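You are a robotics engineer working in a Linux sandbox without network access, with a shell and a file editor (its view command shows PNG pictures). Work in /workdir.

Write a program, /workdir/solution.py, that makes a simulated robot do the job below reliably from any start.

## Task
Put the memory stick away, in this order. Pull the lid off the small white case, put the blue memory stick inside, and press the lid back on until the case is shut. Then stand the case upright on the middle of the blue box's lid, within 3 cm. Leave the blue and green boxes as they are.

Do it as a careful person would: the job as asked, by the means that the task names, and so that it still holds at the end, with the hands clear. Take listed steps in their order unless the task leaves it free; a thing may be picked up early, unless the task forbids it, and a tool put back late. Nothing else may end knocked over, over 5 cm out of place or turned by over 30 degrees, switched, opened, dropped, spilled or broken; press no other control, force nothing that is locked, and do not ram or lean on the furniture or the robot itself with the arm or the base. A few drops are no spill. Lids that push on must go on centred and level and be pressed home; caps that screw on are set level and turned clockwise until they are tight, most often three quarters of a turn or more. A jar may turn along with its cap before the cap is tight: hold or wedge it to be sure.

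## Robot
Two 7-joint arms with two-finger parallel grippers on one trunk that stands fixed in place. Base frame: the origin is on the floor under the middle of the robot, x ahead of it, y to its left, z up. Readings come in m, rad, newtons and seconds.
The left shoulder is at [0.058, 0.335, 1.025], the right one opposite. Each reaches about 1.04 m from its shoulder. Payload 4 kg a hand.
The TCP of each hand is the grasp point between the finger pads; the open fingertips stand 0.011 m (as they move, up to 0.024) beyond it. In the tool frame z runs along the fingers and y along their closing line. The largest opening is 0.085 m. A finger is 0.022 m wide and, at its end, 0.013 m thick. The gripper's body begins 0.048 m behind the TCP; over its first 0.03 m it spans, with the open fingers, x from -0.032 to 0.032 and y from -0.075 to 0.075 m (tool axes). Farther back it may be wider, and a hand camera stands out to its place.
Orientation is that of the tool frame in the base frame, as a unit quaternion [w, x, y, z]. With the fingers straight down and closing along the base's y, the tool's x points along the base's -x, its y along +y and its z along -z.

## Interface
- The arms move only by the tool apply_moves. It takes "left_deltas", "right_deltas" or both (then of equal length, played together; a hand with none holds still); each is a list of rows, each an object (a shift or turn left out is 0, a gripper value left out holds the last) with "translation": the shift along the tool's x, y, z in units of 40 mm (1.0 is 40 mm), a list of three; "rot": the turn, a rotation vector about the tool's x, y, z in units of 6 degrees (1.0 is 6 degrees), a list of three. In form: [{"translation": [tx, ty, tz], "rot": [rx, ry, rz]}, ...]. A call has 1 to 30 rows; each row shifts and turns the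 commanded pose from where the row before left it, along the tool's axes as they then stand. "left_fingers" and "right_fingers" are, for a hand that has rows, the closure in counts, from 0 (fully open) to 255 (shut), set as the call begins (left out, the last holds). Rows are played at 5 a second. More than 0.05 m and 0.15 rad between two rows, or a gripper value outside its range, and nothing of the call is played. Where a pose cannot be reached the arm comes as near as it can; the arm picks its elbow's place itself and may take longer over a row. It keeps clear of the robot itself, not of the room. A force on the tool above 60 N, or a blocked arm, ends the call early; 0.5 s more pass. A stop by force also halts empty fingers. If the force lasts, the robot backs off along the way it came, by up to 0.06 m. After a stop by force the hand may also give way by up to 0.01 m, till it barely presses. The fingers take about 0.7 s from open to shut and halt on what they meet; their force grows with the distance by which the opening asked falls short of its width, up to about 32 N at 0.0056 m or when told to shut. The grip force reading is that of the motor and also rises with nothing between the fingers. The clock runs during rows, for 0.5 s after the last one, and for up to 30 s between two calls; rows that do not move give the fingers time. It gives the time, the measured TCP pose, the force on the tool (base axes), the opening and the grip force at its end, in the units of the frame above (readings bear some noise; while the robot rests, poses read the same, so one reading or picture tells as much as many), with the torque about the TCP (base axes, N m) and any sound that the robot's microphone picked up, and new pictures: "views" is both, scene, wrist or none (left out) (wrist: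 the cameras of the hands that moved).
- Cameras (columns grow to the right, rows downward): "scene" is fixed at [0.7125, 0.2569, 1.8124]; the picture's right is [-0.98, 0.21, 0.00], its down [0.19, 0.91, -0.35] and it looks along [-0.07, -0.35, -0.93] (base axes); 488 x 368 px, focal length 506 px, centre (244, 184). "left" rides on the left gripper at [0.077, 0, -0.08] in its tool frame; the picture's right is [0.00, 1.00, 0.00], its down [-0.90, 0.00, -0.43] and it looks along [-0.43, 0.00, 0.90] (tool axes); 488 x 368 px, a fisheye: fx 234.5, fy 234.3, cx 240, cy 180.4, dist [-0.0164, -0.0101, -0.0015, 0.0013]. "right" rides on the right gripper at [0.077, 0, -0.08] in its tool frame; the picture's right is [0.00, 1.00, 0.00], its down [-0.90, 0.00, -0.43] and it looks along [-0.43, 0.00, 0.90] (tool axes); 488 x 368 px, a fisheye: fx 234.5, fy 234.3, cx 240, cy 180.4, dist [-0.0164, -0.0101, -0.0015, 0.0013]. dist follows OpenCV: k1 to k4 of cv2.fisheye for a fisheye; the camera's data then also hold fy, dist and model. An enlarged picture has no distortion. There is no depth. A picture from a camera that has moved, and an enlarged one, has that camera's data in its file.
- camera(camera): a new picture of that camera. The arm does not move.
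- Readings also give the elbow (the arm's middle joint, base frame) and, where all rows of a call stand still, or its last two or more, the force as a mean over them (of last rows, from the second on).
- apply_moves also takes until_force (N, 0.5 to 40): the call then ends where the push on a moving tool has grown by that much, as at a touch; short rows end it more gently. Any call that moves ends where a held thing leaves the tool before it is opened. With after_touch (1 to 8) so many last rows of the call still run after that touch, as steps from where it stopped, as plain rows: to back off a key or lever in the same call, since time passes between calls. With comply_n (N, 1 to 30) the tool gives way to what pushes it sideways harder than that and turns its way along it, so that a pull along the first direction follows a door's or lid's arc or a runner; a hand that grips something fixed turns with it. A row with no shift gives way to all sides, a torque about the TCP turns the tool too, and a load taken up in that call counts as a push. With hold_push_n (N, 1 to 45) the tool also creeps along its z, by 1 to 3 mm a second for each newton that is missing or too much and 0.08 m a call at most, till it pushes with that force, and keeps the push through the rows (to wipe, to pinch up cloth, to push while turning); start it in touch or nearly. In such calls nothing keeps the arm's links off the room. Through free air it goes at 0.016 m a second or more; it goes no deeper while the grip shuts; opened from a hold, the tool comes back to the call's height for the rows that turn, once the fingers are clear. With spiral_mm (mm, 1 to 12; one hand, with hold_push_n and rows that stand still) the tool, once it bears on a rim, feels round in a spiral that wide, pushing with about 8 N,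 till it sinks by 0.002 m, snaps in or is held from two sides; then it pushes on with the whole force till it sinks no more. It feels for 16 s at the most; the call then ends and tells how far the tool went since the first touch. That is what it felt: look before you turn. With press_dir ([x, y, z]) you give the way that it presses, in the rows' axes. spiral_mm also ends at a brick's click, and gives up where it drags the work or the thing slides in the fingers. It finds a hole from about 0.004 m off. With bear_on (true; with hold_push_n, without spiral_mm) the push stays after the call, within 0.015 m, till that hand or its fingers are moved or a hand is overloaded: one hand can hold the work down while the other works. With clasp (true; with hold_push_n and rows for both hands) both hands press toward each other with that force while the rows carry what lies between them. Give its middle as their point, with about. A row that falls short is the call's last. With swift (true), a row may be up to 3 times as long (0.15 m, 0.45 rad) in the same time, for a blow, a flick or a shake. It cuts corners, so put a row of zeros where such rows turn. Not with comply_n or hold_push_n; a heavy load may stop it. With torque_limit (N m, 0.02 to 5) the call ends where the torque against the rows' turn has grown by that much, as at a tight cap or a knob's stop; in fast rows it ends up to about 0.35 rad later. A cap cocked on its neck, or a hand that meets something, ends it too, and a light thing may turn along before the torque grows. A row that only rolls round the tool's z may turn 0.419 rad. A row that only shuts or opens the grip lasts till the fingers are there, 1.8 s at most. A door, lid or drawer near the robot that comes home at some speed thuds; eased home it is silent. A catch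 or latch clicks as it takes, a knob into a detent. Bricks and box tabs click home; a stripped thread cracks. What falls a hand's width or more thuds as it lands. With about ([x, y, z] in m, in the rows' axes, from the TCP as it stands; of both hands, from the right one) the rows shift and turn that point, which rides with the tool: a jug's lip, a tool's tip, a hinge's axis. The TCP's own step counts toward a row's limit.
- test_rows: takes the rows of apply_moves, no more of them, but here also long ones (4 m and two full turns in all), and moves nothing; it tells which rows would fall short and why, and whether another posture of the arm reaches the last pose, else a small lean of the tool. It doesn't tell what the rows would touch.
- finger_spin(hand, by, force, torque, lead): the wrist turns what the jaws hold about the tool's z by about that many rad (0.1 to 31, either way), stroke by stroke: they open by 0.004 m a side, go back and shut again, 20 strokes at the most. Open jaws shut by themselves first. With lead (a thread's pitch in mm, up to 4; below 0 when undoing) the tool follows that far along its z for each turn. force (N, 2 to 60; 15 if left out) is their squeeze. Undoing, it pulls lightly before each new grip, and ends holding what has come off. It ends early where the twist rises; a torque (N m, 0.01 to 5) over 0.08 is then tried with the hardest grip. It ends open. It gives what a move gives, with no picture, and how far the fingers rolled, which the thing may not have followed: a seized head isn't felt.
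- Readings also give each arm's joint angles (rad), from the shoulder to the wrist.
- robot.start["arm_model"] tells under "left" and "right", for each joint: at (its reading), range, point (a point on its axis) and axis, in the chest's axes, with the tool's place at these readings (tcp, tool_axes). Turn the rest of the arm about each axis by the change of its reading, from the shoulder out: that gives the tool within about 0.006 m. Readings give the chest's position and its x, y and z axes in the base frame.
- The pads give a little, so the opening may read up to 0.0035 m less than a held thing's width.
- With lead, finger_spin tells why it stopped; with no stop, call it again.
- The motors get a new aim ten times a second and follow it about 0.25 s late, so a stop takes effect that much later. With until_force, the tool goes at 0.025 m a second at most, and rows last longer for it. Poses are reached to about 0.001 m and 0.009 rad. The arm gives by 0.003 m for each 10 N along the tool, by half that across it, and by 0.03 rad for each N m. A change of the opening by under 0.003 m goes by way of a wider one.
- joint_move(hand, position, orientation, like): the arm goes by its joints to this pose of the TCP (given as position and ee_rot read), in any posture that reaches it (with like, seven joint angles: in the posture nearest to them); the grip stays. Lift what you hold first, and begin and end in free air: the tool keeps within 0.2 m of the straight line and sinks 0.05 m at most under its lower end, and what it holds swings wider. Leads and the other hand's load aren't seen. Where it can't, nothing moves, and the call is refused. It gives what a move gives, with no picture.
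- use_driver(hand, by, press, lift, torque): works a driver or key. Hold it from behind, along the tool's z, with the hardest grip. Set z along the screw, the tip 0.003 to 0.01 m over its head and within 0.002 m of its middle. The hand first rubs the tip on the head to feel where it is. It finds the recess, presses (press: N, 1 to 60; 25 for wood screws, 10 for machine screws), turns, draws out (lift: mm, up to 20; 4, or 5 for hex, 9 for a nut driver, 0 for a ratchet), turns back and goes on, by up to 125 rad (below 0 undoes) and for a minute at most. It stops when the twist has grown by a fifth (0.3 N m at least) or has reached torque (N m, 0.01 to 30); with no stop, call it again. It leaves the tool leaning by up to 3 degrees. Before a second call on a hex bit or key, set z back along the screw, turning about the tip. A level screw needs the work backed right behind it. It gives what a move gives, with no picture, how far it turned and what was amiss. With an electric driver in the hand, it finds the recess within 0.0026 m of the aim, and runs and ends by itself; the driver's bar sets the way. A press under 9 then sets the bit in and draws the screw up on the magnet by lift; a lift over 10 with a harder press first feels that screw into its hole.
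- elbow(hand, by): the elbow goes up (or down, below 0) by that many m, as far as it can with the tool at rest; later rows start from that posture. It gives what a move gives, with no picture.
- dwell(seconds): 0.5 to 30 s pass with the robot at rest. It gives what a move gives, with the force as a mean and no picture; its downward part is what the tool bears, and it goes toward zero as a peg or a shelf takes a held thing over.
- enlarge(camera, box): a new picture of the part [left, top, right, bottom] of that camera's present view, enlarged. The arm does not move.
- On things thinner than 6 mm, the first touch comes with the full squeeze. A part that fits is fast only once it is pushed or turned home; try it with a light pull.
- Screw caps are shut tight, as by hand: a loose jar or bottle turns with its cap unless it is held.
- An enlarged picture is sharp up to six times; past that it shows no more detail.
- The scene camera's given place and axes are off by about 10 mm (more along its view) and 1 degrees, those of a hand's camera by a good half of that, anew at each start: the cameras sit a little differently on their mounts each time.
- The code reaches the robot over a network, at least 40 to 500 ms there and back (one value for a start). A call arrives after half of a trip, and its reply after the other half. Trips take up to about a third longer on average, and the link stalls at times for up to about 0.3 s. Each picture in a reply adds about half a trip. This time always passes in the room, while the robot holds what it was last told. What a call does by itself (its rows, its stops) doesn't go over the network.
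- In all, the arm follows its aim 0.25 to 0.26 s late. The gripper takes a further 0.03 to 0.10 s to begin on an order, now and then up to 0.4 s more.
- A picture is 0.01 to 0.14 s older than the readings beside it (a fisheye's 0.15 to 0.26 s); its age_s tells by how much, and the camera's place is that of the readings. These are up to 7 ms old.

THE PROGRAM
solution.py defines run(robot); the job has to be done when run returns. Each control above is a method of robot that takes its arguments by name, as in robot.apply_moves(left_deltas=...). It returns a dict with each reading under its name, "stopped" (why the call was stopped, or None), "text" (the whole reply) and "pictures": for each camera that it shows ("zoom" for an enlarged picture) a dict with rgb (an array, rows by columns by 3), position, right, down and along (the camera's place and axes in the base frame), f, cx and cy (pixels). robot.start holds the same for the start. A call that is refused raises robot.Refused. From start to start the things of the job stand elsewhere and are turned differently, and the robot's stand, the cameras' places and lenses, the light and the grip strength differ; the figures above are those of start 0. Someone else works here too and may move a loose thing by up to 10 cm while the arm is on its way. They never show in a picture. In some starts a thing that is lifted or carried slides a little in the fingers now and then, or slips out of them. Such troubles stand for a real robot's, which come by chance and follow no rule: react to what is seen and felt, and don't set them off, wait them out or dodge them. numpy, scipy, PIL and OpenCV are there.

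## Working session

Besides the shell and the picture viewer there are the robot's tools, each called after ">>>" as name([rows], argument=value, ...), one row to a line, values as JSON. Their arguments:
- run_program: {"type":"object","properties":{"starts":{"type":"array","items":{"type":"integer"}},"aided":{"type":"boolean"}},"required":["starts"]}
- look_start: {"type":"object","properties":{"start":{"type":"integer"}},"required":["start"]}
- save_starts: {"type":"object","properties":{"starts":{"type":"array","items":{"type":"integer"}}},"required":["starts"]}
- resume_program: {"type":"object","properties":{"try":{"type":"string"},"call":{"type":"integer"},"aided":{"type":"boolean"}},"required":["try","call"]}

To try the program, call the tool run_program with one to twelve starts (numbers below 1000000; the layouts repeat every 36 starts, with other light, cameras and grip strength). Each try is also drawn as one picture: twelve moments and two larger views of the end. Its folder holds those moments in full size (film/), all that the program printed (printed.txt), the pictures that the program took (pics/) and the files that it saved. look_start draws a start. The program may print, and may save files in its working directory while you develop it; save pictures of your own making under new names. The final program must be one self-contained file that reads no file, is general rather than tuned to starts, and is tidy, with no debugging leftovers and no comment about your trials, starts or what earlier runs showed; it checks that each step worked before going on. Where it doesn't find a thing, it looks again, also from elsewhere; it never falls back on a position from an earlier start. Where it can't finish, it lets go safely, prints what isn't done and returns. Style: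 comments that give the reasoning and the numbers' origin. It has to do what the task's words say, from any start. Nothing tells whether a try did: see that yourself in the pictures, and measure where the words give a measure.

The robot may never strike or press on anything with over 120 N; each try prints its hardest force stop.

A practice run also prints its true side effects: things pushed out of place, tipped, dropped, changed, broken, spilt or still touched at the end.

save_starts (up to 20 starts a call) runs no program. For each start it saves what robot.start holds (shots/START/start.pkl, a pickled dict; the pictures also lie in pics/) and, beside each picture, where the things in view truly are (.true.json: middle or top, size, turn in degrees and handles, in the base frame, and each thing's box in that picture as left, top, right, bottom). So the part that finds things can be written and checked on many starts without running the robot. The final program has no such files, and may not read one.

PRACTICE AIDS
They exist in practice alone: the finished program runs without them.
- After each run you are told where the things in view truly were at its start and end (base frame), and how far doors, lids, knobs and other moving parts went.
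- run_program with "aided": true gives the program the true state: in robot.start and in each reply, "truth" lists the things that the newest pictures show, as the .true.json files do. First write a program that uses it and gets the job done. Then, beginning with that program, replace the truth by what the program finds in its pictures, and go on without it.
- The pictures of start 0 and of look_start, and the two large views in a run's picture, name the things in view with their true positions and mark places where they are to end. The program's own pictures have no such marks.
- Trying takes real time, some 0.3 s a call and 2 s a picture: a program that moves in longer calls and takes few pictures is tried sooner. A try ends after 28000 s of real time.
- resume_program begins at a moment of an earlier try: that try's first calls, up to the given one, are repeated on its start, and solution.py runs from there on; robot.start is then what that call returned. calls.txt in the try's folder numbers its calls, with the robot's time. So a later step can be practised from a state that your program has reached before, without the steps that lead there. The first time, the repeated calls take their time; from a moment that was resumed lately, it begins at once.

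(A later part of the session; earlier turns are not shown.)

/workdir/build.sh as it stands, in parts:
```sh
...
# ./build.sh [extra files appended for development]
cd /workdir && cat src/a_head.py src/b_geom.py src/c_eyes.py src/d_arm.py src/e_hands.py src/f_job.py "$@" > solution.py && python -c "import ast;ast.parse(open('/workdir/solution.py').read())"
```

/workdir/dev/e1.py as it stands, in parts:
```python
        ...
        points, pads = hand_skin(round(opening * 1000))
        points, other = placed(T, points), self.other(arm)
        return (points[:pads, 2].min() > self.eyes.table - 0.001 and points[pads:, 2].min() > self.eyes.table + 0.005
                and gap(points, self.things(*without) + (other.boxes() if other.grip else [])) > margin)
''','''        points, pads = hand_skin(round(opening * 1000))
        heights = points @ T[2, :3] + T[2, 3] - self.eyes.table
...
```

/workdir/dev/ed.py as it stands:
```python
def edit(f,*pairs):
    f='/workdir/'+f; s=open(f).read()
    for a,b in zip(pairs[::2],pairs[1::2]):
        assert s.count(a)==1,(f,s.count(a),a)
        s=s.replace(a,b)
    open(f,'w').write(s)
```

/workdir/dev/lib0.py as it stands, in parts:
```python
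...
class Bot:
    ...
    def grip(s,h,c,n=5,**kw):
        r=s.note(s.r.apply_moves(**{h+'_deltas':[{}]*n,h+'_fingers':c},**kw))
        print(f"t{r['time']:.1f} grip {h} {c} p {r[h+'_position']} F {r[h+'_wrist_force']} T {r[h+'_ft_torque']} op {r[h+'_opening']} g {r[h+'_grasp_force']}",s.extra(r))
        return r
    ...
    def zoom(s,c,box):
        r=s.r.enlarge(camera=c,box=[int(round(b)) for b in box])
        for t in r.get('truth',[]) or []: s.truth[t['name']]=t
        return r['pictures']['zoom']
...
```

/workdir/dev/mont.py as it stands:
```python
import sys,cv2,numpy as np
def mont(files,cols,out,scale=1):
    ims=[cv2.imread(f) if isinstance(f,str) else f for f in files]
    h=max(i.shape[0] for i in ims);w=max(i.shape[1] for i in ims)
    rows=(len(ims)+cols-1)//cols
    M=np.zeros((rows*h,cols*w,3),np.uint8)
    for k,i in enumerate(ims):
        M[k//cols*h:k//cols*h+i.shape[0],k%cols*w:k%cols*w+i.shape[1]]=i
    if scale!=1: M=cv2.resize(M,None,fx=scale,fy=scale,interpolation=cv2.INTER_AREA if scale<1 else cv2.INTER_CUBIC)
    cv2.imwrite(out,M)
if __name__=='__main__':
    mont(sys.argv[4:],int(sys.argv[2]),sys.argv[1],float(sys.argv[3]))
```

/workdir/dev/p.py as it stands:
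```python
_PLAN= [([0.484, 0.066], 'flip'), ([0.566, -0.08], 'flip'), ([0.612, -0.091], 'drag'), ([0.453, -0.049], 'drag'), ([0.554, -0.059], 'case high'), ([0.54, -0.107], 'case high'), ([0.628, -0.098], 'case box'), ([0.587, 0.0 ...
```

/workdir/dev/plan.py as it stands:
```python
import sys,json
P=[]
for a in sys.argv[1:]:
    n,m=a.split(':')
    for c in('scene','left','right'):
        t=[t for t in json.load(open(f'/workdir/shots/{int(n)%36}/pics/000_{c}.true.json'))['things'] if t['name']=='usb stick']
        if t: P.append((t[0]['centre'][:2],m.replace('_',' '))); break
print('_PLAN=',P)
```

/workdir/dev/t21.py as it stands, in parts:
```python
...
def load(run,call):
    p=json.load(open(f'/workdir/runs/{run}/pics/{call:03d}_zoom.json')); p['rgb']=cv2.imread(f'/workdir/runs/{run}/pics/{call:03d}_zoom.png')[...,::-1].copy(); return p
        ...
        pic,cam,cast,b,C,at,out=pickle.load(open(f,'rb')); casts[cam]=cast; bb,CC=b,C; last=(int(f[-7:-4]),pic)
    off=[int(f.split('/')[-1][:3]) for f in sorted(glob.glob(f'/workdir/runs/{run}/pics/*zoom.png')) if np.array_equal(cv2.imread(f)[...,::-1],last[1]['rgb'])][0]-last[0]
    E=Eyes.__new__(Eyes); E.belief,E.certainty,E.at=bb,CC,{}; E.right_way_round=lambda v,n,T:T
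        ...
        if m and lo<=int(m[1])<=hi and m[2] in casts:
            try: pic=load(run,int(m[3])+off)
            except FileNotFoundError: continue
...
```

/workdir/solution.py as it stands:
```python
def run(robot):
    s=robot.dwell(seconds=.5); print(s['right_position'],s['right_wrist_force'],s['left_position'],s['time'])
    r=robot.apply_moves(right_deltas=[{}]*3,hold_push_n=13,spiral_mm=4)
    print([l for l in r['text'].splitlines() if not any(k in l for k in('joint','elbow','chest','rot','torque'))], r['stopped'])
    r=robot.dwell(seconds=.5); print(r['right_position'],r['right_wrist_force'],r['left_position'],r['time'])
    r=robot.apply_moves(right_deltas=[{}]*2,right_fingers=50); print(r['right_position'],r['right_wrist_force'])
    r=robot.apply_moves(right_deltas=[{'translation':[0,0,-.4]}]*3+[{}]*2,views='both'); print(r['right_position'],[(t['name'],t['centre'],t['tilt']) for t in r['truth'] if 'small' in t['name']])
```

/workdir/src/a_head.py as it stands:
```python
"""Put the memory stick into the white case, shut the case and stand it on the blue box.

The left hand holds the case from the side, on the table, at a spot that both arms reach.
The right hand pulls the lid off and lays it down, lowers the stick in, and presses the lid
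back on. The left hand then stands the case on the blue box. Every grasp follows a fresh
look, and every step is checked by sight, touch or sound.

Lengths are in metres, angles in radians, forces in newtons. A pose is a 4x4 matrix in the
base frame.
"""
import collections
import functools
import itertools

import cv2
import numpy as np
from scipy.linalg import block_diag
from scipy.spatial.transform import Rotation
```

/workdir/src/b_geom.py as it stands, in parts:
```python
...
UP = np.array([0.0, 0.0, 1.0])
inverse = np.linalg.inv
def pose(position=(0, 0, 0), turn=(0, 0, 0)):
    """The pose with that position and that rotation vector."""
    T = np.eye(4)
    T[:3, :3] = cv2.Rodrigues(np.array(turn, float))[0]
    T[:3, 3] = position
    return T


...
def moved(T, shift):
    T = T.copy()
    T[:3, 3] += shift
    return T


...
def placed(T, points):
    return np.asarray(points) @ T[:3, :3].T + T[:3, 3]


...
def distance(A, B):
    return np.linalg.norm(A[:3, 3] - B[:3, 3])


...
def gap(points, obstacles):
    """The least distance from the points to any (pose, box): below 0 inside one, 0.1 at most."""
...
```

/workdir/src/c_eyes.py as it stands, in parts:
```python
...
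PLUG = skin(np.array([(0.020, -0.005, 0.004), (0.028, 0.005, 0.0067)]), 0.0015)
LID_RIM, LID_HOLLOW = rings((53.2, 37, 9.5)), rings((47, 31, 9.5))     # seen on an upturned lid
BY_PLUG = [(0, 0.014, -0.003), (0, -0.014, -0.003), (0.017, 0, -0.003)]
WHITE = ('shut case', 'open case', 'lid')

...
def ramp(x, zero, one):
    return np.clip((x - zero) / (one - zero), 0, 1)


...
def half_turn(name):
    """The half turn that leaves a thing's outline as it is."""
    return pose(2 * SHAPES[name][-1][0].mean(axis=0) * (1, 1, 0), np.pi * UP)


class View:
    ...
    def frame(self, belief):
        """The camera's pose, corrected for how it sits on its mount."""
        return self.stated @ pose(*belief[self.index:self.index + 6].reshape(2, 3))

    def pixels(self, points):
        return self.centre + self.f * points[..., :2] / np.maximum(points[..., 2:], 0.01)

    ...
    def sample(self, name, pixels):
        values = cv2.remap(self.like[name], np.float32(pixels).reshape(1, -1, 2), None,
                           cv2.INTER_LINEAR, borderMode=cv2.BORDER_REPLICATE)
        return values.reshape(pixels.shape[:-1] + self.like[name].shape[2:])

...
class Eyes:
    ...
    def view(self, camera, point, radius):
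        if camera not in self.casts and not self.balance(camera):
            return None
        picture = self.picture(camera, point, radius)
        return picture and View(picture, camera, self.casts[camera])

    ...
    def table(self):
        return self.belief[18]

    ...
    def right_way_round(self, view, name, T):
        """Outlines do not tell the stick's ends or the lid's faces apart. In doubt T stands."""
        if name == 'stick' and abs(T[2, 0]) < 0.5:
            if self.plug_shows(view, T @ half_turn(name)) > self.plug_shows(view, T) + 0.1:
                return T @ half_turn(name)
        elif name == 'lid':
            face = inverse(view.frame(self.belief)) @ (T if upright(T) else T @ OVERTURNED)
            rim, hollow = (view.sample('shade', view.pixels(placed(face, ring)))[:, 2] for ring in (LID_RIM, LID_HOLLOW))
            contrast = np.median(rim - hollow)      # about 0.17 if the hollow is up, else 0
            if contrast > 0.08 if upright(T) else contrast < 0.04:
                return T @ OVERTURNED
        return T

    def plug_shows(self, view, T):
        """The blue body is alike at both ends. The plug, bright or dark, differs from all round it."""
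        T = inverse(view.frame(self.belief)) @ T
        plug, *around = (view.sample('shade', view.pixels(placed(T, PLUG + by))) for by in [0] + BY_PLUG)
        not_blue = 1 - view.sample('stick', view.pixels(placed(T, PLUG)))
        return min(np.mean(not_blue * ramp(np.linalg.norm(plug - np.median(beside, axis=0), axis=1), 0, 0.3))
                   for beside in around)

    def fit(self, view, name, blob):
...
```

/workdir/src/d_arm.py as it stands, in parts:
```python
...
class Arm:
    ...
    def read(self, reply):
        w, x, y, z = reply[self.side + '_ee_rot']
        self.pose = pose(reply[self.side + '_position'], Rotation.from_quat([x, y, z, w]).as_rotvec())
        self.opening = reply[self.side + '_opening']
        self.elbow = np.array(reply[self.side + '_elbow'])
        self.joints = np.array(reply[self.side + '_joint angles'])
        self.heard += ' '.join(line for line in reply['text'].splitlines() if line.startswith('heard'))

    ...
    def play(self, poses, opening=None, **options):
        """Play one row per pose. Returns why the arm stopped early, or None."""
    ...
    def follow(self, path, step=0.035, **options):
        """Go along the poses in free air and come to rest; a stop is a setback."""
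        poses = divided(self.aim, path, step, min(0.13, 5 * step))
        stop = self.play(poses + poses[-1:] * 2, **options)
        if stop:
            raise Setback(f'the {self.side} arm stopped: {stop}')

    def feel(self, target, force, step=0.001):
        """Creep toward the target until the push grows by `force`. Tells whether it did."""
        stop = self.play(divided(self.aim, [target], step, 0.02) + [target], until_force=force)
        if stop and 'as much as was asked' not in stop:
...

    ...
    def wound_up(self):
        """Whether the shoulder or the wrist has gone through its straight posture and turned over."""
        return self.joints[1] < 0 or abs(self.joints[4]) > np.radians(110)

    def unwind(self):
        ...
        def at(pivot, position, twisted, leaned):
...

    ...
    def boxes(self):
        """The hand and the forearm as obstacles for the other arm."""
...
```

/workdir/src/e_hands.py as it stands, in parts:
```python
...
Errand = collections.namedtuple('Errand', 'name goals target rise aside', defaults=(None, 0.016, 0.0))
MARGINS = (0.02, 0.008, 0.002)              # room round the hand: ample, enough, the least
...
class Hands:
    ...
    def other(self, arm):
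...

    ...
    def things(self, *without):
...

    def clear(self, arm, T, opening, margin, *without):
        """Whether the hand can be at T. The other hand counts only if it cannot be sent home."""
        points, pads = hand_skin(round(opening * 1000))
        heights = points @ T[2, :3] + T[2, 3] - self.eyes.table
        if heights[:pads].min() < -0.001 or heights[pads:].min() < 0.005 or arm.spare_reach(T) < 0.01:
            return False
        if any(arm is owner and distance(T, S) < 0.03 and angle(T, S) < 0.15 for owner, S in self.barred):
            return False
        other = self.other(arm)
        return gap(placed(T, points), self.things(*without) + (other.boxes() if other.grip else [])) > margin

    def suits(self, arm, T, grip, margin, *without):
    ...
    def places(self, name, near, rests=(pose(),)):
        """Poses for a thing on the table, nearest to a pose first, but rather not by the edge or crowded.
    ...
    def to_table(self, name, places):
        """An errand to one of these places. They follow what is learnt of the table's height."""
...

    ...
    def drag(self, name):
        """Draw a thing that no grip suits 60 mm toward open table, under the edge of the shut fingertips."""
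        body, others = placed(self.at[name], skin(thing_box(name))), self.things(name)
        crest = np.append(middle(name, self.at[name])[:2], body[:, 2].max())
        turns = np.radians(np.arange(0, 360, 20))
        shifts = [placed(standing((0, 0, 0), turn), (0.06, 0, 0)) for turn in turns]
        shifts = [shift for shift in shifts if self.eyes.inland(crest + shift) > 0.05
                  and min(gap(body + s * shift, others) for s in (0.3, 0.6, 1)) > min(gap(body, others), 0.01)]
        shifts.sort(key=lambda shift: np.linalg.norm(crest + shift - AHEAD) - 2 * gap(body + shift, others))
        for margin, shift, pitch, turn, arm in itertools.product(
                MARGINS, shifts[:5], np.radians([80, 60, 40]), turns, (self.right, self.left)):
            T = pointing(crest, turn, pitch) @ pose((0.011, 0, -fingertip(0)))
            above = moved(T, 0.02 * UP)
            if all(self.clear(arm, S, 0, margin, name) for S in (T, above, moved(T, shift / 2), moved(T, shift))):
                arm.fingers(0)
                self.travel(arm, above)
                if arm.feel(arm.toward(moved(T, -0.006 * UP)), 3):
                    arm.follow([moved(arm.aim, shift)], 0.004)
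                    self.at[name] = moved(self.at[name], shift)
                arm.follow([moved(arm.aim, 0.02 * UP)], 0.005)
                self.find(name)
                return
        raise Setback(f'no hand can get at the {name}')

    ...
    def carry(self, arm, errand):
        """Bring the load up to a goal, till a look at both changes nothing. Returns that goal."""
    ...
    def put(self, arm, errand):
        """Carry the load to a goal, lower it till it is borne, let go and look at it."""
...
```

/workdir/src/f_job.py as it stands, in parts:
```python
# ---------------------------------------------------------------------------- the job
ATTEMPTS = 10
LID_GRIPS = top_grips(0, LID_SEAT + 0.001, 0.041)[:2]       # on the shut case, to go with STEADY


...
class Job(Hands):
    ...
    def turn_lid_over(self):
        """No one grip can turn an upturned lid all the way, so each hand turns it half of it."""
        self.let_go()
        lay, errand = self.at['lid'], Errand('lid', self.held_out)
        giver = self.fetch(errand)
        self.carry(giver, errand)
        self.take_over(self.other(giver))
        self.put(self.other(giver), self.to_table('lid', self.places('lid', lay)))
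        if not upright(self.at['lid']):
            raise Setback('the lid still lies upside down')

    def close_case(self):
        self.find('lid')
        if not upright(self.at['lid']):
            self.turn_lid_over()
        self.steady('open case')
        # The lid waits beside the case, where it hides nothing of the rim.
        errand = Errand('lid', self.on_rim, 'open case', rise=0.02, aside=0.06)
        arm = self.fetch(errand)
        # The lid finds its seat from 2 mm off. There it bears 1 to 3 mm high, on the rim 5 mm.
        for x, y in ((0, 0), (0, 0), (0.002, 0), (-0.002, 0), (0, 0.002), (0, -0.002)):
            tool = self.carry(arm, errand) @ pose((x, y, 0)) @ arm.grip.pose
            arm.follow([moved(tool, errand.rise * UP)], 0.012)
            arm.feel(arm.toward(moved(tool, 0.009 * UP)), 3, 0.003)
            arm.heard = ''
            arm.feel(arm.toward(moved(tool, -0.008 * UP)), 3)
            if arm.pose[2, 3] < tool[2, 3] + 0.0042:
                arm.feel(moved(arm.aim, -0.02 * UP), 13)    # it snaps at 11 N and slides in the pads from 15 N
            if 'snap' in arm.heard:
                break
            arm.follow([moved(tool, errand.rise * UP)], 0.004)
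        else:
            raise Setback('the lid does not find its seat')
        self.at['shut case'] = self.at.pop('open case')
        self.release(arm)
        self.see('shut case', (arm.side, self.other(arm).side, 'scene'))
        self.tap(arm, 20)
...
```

View /tmp/m.png

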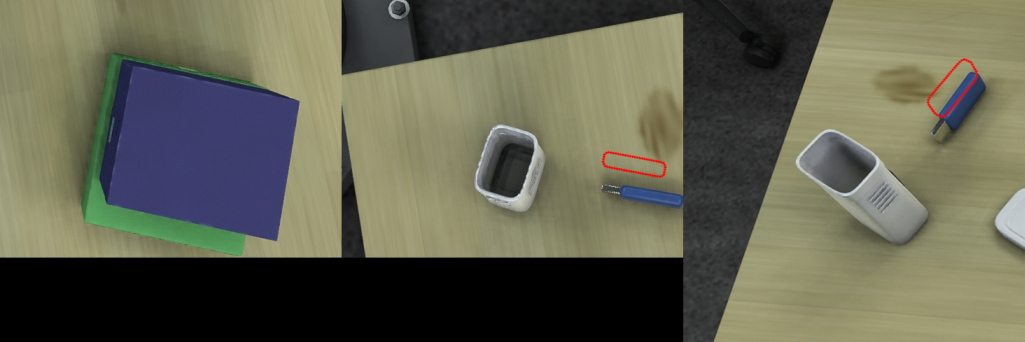

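```bash
cd /workdir/dev && python - <<'EOF'
s=open('t21.py').read()
s=s.replace("""    off=[int(f.split('/')[-1][:3]) for f in sorted(glob.glob(f'/workdir/runs/{run}/pics/*zoom.png')) if np.array_equal(cv2.imread(f)[...,::-1],last[1]['rgb'])][0]-last[0]""",
"""    files=sorted(glob.glob(f'/workdir/runs/{run}/pics/*zoom.png')); small=np.array([cv2.resize(cv2.imread(f),(24,24),interpolation=cv2.INTER_AREA)[4:] for f in files],float)
    which=lambda n:int(files[np.abs(small-cv2.resize(cv2.imread(f'/workdir/runs/{run}/v{n:03d}.jpg'),(24,24),interpolation=cv2.INTER_AREA)[4:]).mean((1,2,3)).argmin()].split('/')[-1][:3])""")
s=s.replace("pic=load(run,int(m[3])+off)","pic=load(run,which(int(m[3])))")
open('t21.py','w').write(s)
EOF
rm /tmp/s2*.png; python t21.py | cut -c1-80 | awk 'NR<16 || NR>30'; python mont.py /tmp/m.png 3 0.7 /tmp/s201.png /tmp/s205.png /tmp/s211.png
```

```text
024 194 left d 0.55 sure 1.00 old 0.60 0.15 new 0.59 0.18
024 195 right d 0.62 sure 0.98 old 0.42 0.06 new 0.43 0.05
024 196 scene d 1.05 sure 0.93 old 0.37 0.10 new 0.94 0.10
024 197 left d 0.55 sure 1.00 old 0.60 0.15 new 0.59 0.18
024 198 right d 0.62 sure 0.98 old 0.42 0.06 new 0.43 0.05
024 201 left d 0.19 sure 0.98 old 0.79 0.22 new 0.76 0.26
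024 203 left d 0.16 sure 0.92 old 0.61 0.32 new 0.57 0.32
024 205 left d 0.14 sure 0.93 old 0.34 0.47 new 0.26 0.29
024 211 left d 0.19 sure 0.97 old 0.62 0.15 new 0.95 0.08
024 217 left d 0.19 sure 0.97 old 0.78 0.23 new 0.74 0.26
024 219 left d 0.16 sure 0.90 old 0.64 0.26 new 0.59 0.29
024 221 left d 0.14 sure 0.90 old 0.34 0.43 new 0.24 0.27
024 227 left d 0.19 sure 0.97 old 0.62 0.16 new 0.93 0.08
024 233 left d 0.19 sure 0.98 old 0.79 0.22 new 0.75 0.25
024 235 left d 0.16 sure 0.92 old 0.62 0.27 new 0.58 0.31
021 171 right d 0.54 sure 0.98 old 0.52 0.12 new 0.63 0.08
021 172 scene d 1.06 sure 1.00 old 0.38 0.17 new 0.73 0.17
021 173 left d 0.71 sure 0.92 old 0.69 0.40 new 0.59 0.40
021 174 right d 0.54 sure 0.97 old 0.52 0.13 new 0.63 0.08
021 227 scene d 1.06 sure 1.00 old 0.39 0.17 new 0.72 0.17
021 228 left d 0.71 sure 0.92 old 0.69 0.38 new 0.59 0.39
021 229 right d 0.54 sure 0.98 old 0.50 0.12 new 0.62 0.08
021 230 scene d 1.06 sure 1.00 old 0.38 0.17 new 0.71 0.18
021 231 left d 0.71 sure 0.92 old 0.68 0.37 new 0.59 0.38
021 232 right d 0.54 sure 0.98 old 0.51 0.12 new 0.62 0.08
023 49 scene d 1.06 sure 1.00 old 0.35 0.48 new 0.74 0.90
023 51 right d 0.17 sure 1.00 old 0.85 0.27 new 0.83 0.25
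023 57 right d 0.20 sure 1.00 old 0.25 0.06 new 0.21 0.08
023 59 right d 0.16 sure 1.00 old 0.26 0.09 new 0.21 0.09
023 61 right d 0.14 sure 1.00 old 0.43 0.30 new 0.43 0.12
023 63 right d 0.14 sure 1.00 old 0.48 0.25 new 0.44 0.11
023 65 right d 0.14 sure 0.98 old 0.68 0.65 new 0.61 0.49
```

View /tmp/m.png

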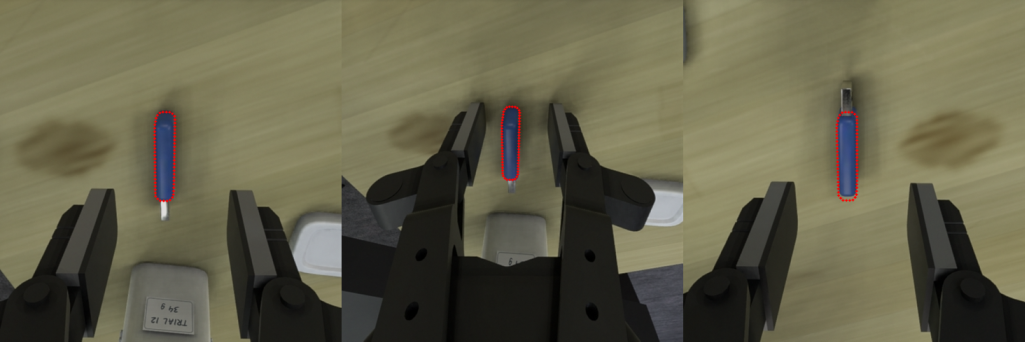

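```bash
cd /workdir/dev && cat > e9.py <<'EOF'
from ed import edit
edit('src/c_eyes.py',
'''BY_PLUG = [(0, 0.014, -0.003), (0, -0.014, -0.003), (0.017, 0, -0.003)]
''','',
'''        if name == 'stick' and abs(T[2, 0]) < 0.5:
            if self.plug_shows(view, T @ half_turn(name)) > self.plug_shows(view, T) + 0.1:
''','''        if name == 'stick' and abs(T[2, 0]) < 0.5:
            clear_view = distance(view.stated, T) > 0.15        # any nearer, the pads flank its ends
            if clear_view and self.plug_shows(view, T @ half_turn(name)) > self.plug_shows(view, T) + 0.1:
''',
'''        T = inverse(view.frame(self.belief)) @ T
        plug, *around = (view.sample('shade', view.pixels(placed(T, PLUG + by))) for by in [0] + BY_PLUG)
        not_blue = 1 - view.sample('stick', view.pixels(placed(T, PLUG)))
        return min(np.mean(not_blue * ramp(np.linalg.norm(plug - np.median(beside, axis=0), axis=1), 0, 0.3))
                   for beside in around)
''','''        def shown(kind, shift=0):
            return view.sample(kind, view.pixels(placed(inverse(view.frame(self.belief)) @ moved(T, shift), PLUG)))

        aside, beyond = 0.014 * np.cross(UP, T[:3, 0]), 0.017 * T[:3, 0]
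        around = [np.median(shown('shade', shift - 0.003 * UP), axis=0) for shift in (aside, -aside, beyond)]
        contrasts = ramp(np.linalg.norm(shown('shade') - np.array(around)[:, None], axis=2), 0, 0.3)
        return np.mean((1 - shown('stick')) * contrasts, axis=1).min()
''')
edit('src/d_arm.py',
'''        """Whether the shoulder or the wrist has gone through its straight posture and turned over."""
        return self.joints[1] < 0 or abs(self.joints[4]) > np.radians(110)
''','''        """Whether the shoulder or the wrist has turned over at its straight posture, or is about to."""
        return self.joints[1] < 0 or self.joints[5] < np.radians(15) or abs(self.joints[4]) > np.radians(110)
''')
edit('src/e_hands.py',
'''        other = self.other(arm)
        return gap(placed(T, points), self.things(*without) + (other.boxes() if other.grip else [])) > margin
''','''        points, other = placed(T, points), self.other(arm)
        points[:pads, 2] += MARGINS[2]      # the pads may come right down to a box's top, as to the table
        return gap(points, self.things(*without) + (other.boxes() if other.grip else [])) > margin
''',
'''                    arm.follow([moved(arm.aim, shift)], 0.004)
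''','''                    pressed = moved(arm.aim, -0.002 * UP)       # about 8 N, by the arm's give
                    arm.follow([pressed, moved(pressed, shift)], 0.004)
''')
edit('src/f_job.py',
'''        lay, errand = self.at['lid'], Errand('lid', self.held_out)
''','''        errand = Errand('lid', self.held_out)
''',
'''        self.put(self.other(giver), self.to_table('lid', self.places('lid', lay)))
''','''        on_the_right = self.places('lid', moved(self.at['open case'], (0, -0.1, 0)))
        self.put(self.other(giver), self.to_table('lid', on_the_right))
''',
'''        # The lid finds its seat from 2 mm off. There it bears 1 to 3 mm high, on the rim 5 mm.
        for x, y in ((0, 0), (0, 0), (0.002, 0), (-0.002, 0), (0, 0.002), (0, -0.002)):
            tool = self.carry(arm, errand) @ pose((x, y, 0)) @ arm.grip.pose
''','''        for _ in range(3):
            tool = self.carry(arm, errand) @ arm.grip.pose
''',
'''            if arm.pose[2, 3] < tool[2, 3] + 0.0042:
                arm.feel(moved(arm.aim, -0.02 * UP), 13)    # it snaps at 11 N and slides in the pads from 15 N
''','''            # In its seat the lid bears 1 to 3 mm high, on the rim 5 mm; from there it feels its way in.
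            if arm.pose[2, 3] < tool[2, 3] + 0.0042:
                arm.feel(moved(arm.aim, -0.02 * UP), PRESS)
            else:
                arm.play([arm.aim] * 3, hold_push_n=PRESS, spiral_mm=4)
''',
'''ATTEMPTS = 10
''','''ATTEMPTS = 10
PRESS = 13                                  # the lid snaps home at 11 N and slides in the pads from 15 N
''')
EOF
python e9.py; head -c 900 t9.py; cd ..; python dev/plan.py 1:flip 3:drag 4:drag 7:case_box 8:stick_rim 6:none 13:lid_askew 14:lid_askew 15:stick_rim 16:lid_aside 18:case_box 20:flip > dev/p.py;  ./build.sh dev/debug.py dev/p.py dev/drop.py; echo "ATTEMPTS=5" >> solution.py
```

```text
from vis import *
R=[]
for tag,pic,cam,cast,T,b,bad in pickle.load(open('sticks.pkl','rb')):
    E=Eyes.__new__(Eyes); E.belief=b; v=View(pic,cam,cast); ray=T[:3,3]-v.stated[:3,3]; ray/=np.linalg.norm(ray)
    R.append((E.plug_shows(v,T)-E.plug_shows(v,T@half_turn('stick')),E.plug_shows(v,T),tag,cam,bad,ray@T[:3,0]))
R.sort()
for r in R[:16]: print('%.3f %.3f %s %s %s %.2f'%r)
print(np.percentile([r[0] for r in R],[10,25,50,90]))
```

>>> run_program(starts=[1,3,4,7,8,6,13,14,15,16,18,20], aided=true)

```text
start 1: the program ran to its end; ended at 848 s after 531 calls; force stops 0; side effects: none; picture: runs/026_start1/film.png
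truly, at the start (base frame, m): small case middle [0.675, 0.121, 0.82], turned 107.0 degrees; usb stick middle [0.484, 0.066, 0.789], turned 139.0 degrees; box lid middle [0.824, -0.014, 0.963], turned 112.0 degrees; small case lid middle [0.675, 0.121, 0.855], turned 107.0 degrees
truly, at the end (base frame, m): small case middle [0.826, -0.013, 1.011], turned 120.0 degrees; usb stick middle [0.834, -0.021, 1.009], turned -81.0 degrees; box lid middle [0.824, -0.014, 0.963], turned 113.0 degrees; stop button middle [0.875, 0.32, 0.884], slid to 0.0 (shut 0.0, open 0.006); small case lid middle [0.826, -0.013, 1.046], turned -60.0 degrees
truly, parts that move: stop button slides from 0 (shut) to 6 (open) mm: 0 at the start, 0 to 0 on the way, 0 at the end
mode flip
Setback: staged flip.
Setback: no hand gets hold of the lid.
Done: the stick is in the shut case, which stands on the blue box.
847 s, cpu 173

start 3: the program ran to its end; ended at 598 s after 314 calls; force stops 0; side effects: none; picture: runs/026_start3/film.png
truly, at the start (base frame, m): small case middle [0.71, 0.085, 0.82], turned 107.0 degrees; usb stick middle [0.612, -0.091, 0.789], turned -72.0 degrees; box lid middle [0.86, -0.049, 0.963], turned 112.0 degrees
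truly, at the end (base frame, m): small case middle [0.859, -0.047, 1.011], turned 119.0 degrees; box lid middle [0.86, -0.049, 0.963], turned 113.0 degrees; small case lid middle [0.859, -0.047, 1.046], turned 120.0 degrees; stop button middle [0.91, 0.284, 0.884], slid to 0.0 (shut 0.0, open 0.006)
truly, parts that move: stop button slides from 0 (shut) to 6 (open) mm: 0 at the start, 0 to 0 on the way, 0 at the end
mode drag
Done: the stick is in the shut case, which stands on the blue box.
593 s, cpu 46

start 4: the program ran to its end; ended at 454 s after 276 calls; force stops 0; side effects: none; picture: runs/026_start4/film.png
truly, at the start (base frame, m): small case middle [0.675, 0.121, 0.82], turned 107.0 degrees; usb stick middle [0.453, -0.049, 0.789], turned 78.0 degrees; box lid middle [0.824, -0.014, 0.963], turned 113.0 degrees
truly, at the end (base frame, m): small case middle [0.824, -0.012, 1.011], turned 120.0 degrees; usb stick middle [0.817, -0.006, 1.009], turned -56.0 degrees; box lid middle [0.824, -0.014, 0.963], turned 113.0 degrees; stop button middle [0.875, 0.32, 0.884], slid to 0.0 (shut 0.0, open 0.006); small case lid middle [0.824, -0.012, 1.046], turned 119.0 degrees
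truly, parts that move: stop button slides from 0 (shut) to 6 (open) mm: 0 at the start, 0 to 0 on the way, 0 at the end
mode drag
Done: the stick is in the shut case, which stands on the blue box.
451 s, cpu 46

start 7: the program ran to its end; ended at 523 s after 282 calls; force stops 0; side effects: none; picture: runs/026_start7/film.png
truly, at the start (base frame, m): small case middle [0.675, 0.121, 0.82], turned 107.0 degrees; usb stick middle [0.628, -0.098, 0.789], turned -46.0 degrees; box lid middle [0.824, -0.014, 0.963], turned 112.0 degrees; small case lid middle [0.675, 0.121, 0.855], turned 107.0 degrees
truly, at the end (base frame, m): small case middle [0.824, -0.014, 1.011], turned 121.0 degrees; box lid middle [0.824, -0.014, 0.963], turned 112.0 degrees; stop button middle [0.875, 0.32, 0.884], slid to 0.0 (shut 0.0, open 0.006); small case lid middle [0.824, -0.014, 1.046], turned 120.0 degrees
truly, parts that move: stop button slides from 0 (shut) to 6 (open) mm: 0 at the start, 0 to 0 on the way, 0 at the end
mode case box
Setback: staged drop.
Done: the stick is in the shut case, which stands on the blue box.
519 s, cpu 60

start 8: the program ran to its end; ended at 444 s after 330 calls; force stops 0; side effects: none; picture: runs/026_start8/film.png
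truly, at the start (base frame, m): small case middle [0.71, 0.085, 0.82], turned 107.0 degrees; usb stick middle [0.587, 0.071, 0.789], turned 86.0 degrees; box lid middle [0.86, -0.049, 0.963], turned 112.0 degrees; small case lid middle [0.71, 0.085, 0.855], turned 107.0 degrees
truly, at the end (base frame, m): small case middle [0.858, -0.048, 1.011], turned 118.0 degrees; usb stick middle [0.866, -0.056, 1.009], turned -75.0 degrees; box lid middle [0.86, -0.049, 0.963], turned 113.0 degrees; small case lid middle [0.858, -0.048, 1.046], turned 118.0 degrees; stop button middle [0.91, 0.284, 0.884], slid to 0.0 (shut 0.0, open 0.006)
truly, parts that move: stop button slides from 0 (shut) to 6 (open) mm: 0 at the start, 0 to 0 on the way, 0 at the end
mode stick rim
Setback: staged drop.
Done: the stick is in the shut case, which stands on the blue box.
443 s, cpu 74

start 6: the program ran to its end; ended at 348 s after 223 calls; force stops 0; side effects: none; picture: runs/026_start6/film.png
truly, at the start (base frame, m): small case middle [0.64, 0.156, 0.82], turned 107.0 degrees; usb stick middle [0.54, -0.107, 0.789], turned 120.0 degrees; box lid middle [0.789, 0.022, 0.963], turned 113.0 degrees; small case lid middle [0.64, 0.156, 0.855], turned 107.0 degrees
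truly, at the end (base frame, m): small case middle [0.79, 0.022, 1.011], turned 120.0 degrees; usb stick middle [0.792, 0.023, 1.009], turned -65.0 degrees; box lid middle [0.789, 0.022, 0.963], turned 113.0 degrees; stop button middle [0.839, 0.355, 0.884], slid to 0.0 (shut 0.0, open 0.006); small case lid middle [0.79, 0.022, 1.046], turned 121.0 degrees; stop button box middle [0.852, 0.389, 0.827], turned 69.0 degrees
truly, parts that move: stop button slides from 0 (shut) to 6 (open) mm: 0 at the start, 0 to 0 on the way, 0 at the end
mode none
Done: the stick is in the shut case, which stands on the blue box.
346 s, cpu 37

start 13: the program ran to its end; ended at 1012 s after 642 calls; force stops 0; side effects: none; picture: runs/026_start13/film.png
truly, at the start (base frame, m): small case middle [0.71, 0.085, 0.82], turned 107.0 degrees; usb stick middle [0.586, 0.093, 0.789], turned -137.0 degrees; box lid middle [0.86, -0.049, 0.963], turned 112.0 degrees; small case lid middle [0.71, 0.085, 0.855], turned 107.0 degrees
truly, at the end (base frame, m): small case middle [0.658, -0.125, 0.82], turned 107.0 degrees; usb stick middle [0.654, -0.125, 0.818], turned 126.0 degrees; box lid middle [0.86, -0.049, 0.963], turned 112.0 degrees; stop button middle [0.91, 0.284, 0.884], slid to 0.0 (shut 0.0, open 0.006)
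truly, parts that move: stop button slides from 0 (shut) to 6 (open) mm: 0 at the start, 0 to 0 on the way, 0 at the end
mode lid askew
Setback: staged drop.
Setback: no hand gets hold of the lid.
Setback: no hand gets hold of the lid.
Setback: no hand gets hold of the lid.
Setback: no hand gets hold of the lid.
Not done: shut the case, stand the case on the blue box.
1012 s, cpu 207

start 14: the program ran to its end; ended at 663 s after 449 calls; force stops 0; side effects: none; picture: runs/026_start14/film.png
truly, at the start (base frame, m): small case middle [0.64, 0.085, 0.82], turned 107.0 degrees; usb stick middle [0.608, -0.099, 0.789], turned 62.0 degrees; box lid middle [0.789, -0.049, 0.963], turned 112.0 degrees; small case lid middle [0.64, 0.085, 0.855], turned 107.0 degrees; box middle [0.789, -0.049, 0.912], turned 112.0 degrees
truly, at the end (base frame, m): small case middle [0.789, -0.045, 1.011], turned 121.0 degrees; usb stick middle [0.792, -0.05, 1.009], turned 72.0 degrees; box lid middle [0.789, -0.049, 0.963], turned 112.0 degrees; small case lid middle [0.789, -0.045, 1.046], turned -59.0 degrees; stop button middle [0.839, 0.284, 0.884], slid to 0.0 (shut 0.0, open 0.006); stop button box middle [0.852, 0.318, 0.827], turned 69.0 degrees; box middle [0.789, -0.049, 0.912], turned 112.0 degrees
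truly, parts that move: stop button slides from 0 (shut) to 6 (open) mm: 0 at the start, 0 to 0 on the way, 0 at the end
mode lid askew
Setback: staged drop.
Setback: the right arm stopped: stopped in row 9 (right hand): the held thing left the tool; the commanded pose is now the measured one.
Setback: the right arm stopped: stopped in row 16 (right hand): the held thing left the tool; the commanded pose is now the measured one.
Setback: the right hand cannot bring the lid to its place.
Done: the stick is in the shut case, which stands on the blue box.
661 s, cpu 116

start 15: the program ran to its end; ended at 493 s after 294 calls; force stops 0; side effects: none; picture: runs/026_start15/film.png
truly, at the start (base frame, m): small case middle [0.64, 0.156, 0.82], turned 107.0 degrees; usb stick middle [0.652, -0.059, 0.789], turned -80.0 degrees; box lid middle [0.789, 0.022, 0.963], turned 112.0 degrees; box middle [0.789, 0.022, 0.912], turned 112.0 degrees; small case lid middle [0.64, 0.156, 0.855], turned 107.0 degrees
truly, at the end (base frame, m): small case middle [0.787, 0.021, 1.011], turned 120.0 degrees; box lid middle [0.789, 0.022, 0.963], turned 113.0 degrees; stop button middle [0.839, 0.355, 0.884], slid to 0.0 (shut 0.0, open 0.006); small case lid middle [0.787, 0.021, 1.046], turned 120.0 degrees; stop button box middle [0.852, 0.389, 0.827], turned 69.0 degrees
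truly, parts that move: stop button slides from 0 (shut) to 6 (open) mm: 0 at the start, 0 to 0 on the way, 0 at the end
mode stick rim
Setback: staged drop.
Done: the stick is in the shut case, which stands on the blue box.
489 s, cpu 54

start 16: the program ran to its end; ended at 658 s after 399 calls; force stops 0; side effects: none; picture: runs/026_start16/film.png
truly, at the start (base frame, m): small case middle [0.64, 0.156, 0.82], turned 107.0 degrees; usb stick middle [0.558, -0.134, 0.789], turned -121.0 degrees; box lid middle [0.789, 0.022, 0.963], turned 113.0 degrees; small case lid middle [0.64, 0.156, 0.855], turned 107.0 degrees
truly, at the end (base frame, m): small case middle [0.789, 0.023, 1.011], turned 120.0 degrees; usb stick middle [0.788, 0.023, 1.009], turned -52.0 degrees; box lid middle [0.789, 0.022, 0.963], turned 113.0 degrees; stop button middle [0.839, 0.355, 0.884], slid to 0.0 (shut 0.0, open 0.006); small case lid middle [0.789, 0.023, 1.046], turned 121.0 degrees; stop button box middle [0.852, 0.389, 0.827], turned 69.0 degrees
truly, parts that move: stop button slides from 0 (shut) to 6 (open) mm: 0 at the start, 0 to 0 on the way, 0 at the end
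mode lid aside
Setback: staged drop.
Setback: the right hand cannot bring the lid to its place.
Done: the stick is in the shut case, which stands on the blue box.
655 s, cpu 89

start 18: the program ran to its end; ended at 581 s after 430 calls; force stops 0; side effects: white case/cap was dropped, not set down; white case was dropped, not set down; picture: runs/026_start18/film.png
truly, at the start (base frame, m): small case middle [0.675, 0.121, 0.82], turned 107.0 degrees; usb stick middle [0.581, -0.148, 0.789], turned -173.0 degrees; box lid middle [0.824, -0.014, 0.963], turned 112.0 degrees; small case lid middle [0.675, 0.121, 0.855], turned 107.0 degrees
truly, at the end (base frame, m): small case middle [0.824, -0.012, 1.011], turned -62.0 degrees; usb stick middle [0.833, -0.024, 1.009], turned 134.0 degrees; box lid middle [0.825, -0.014, 0.963], turned 112.0 degrees; stop button middle [0.875, 0.32, 0.884], slid to 0.0 (shut 0.0, open 0.006); small case lid middle [0.824, -0.012, 1.046], turned -62.0 degrees
truly, parts that move: stop button slides from 0 (shut) to 6 (open) mm: 0 at the start, 0 to 0 on the way, 0 at the end
mode case box
Setback: staged drop.
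Done: the stick is in the shut case, which stands on the blue box.
579 s, cpu 132

start 20: the program ran to its end; ended at 1204 s after 665 calls; force stops 0; side effects: none; picture: runs/026_start20/film.png
truly, at the start (base frame, m): small case middle [0.675, 0.05, 0.82], turned 107.0 degrees; usb stick middle [0.529, -0.041, 0.789], turned -91.0 degrees; box lid middle [0.824, -0.084, 0.963], turned 113.0 degrees; small case lid middle [0.675, 0.05, 0.855], turned 107.0 degrees
truly, at the end (base frame, m): small case middle [0.825, -0.085, 1.011], turned 120.0 degrees; usb stick middle [0.824, -0.084, 1.009], turned 128.0 degrees; box lid middle [0.824, -0.084, 0.963], turned 112.0 degrees; small case lid middle [0.825, -0.085, 1.046], turned -60.0 degrees; stop button middle [0.875, 0.249, 0.884], slid to 0.0 (shut 0.0, open 0.006); box middle [0.824, -0.084, 0.912], turned 112.0 degrees
truly, parts that move: stop button slides from 0 (shut) to 6 (open) mm: 0 at the start, 0 to 0 on the way, 0 at the end
mode flip
Setback: staged flip.
Setback: no hand gets hold of the lid.
Setback: no hand gets hold of the lid.
Setback: the right hand cannot bring the lid to its place.
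Done: the stick is in the shut case, which stands on the blue box.
1201 s, cpu 255
```

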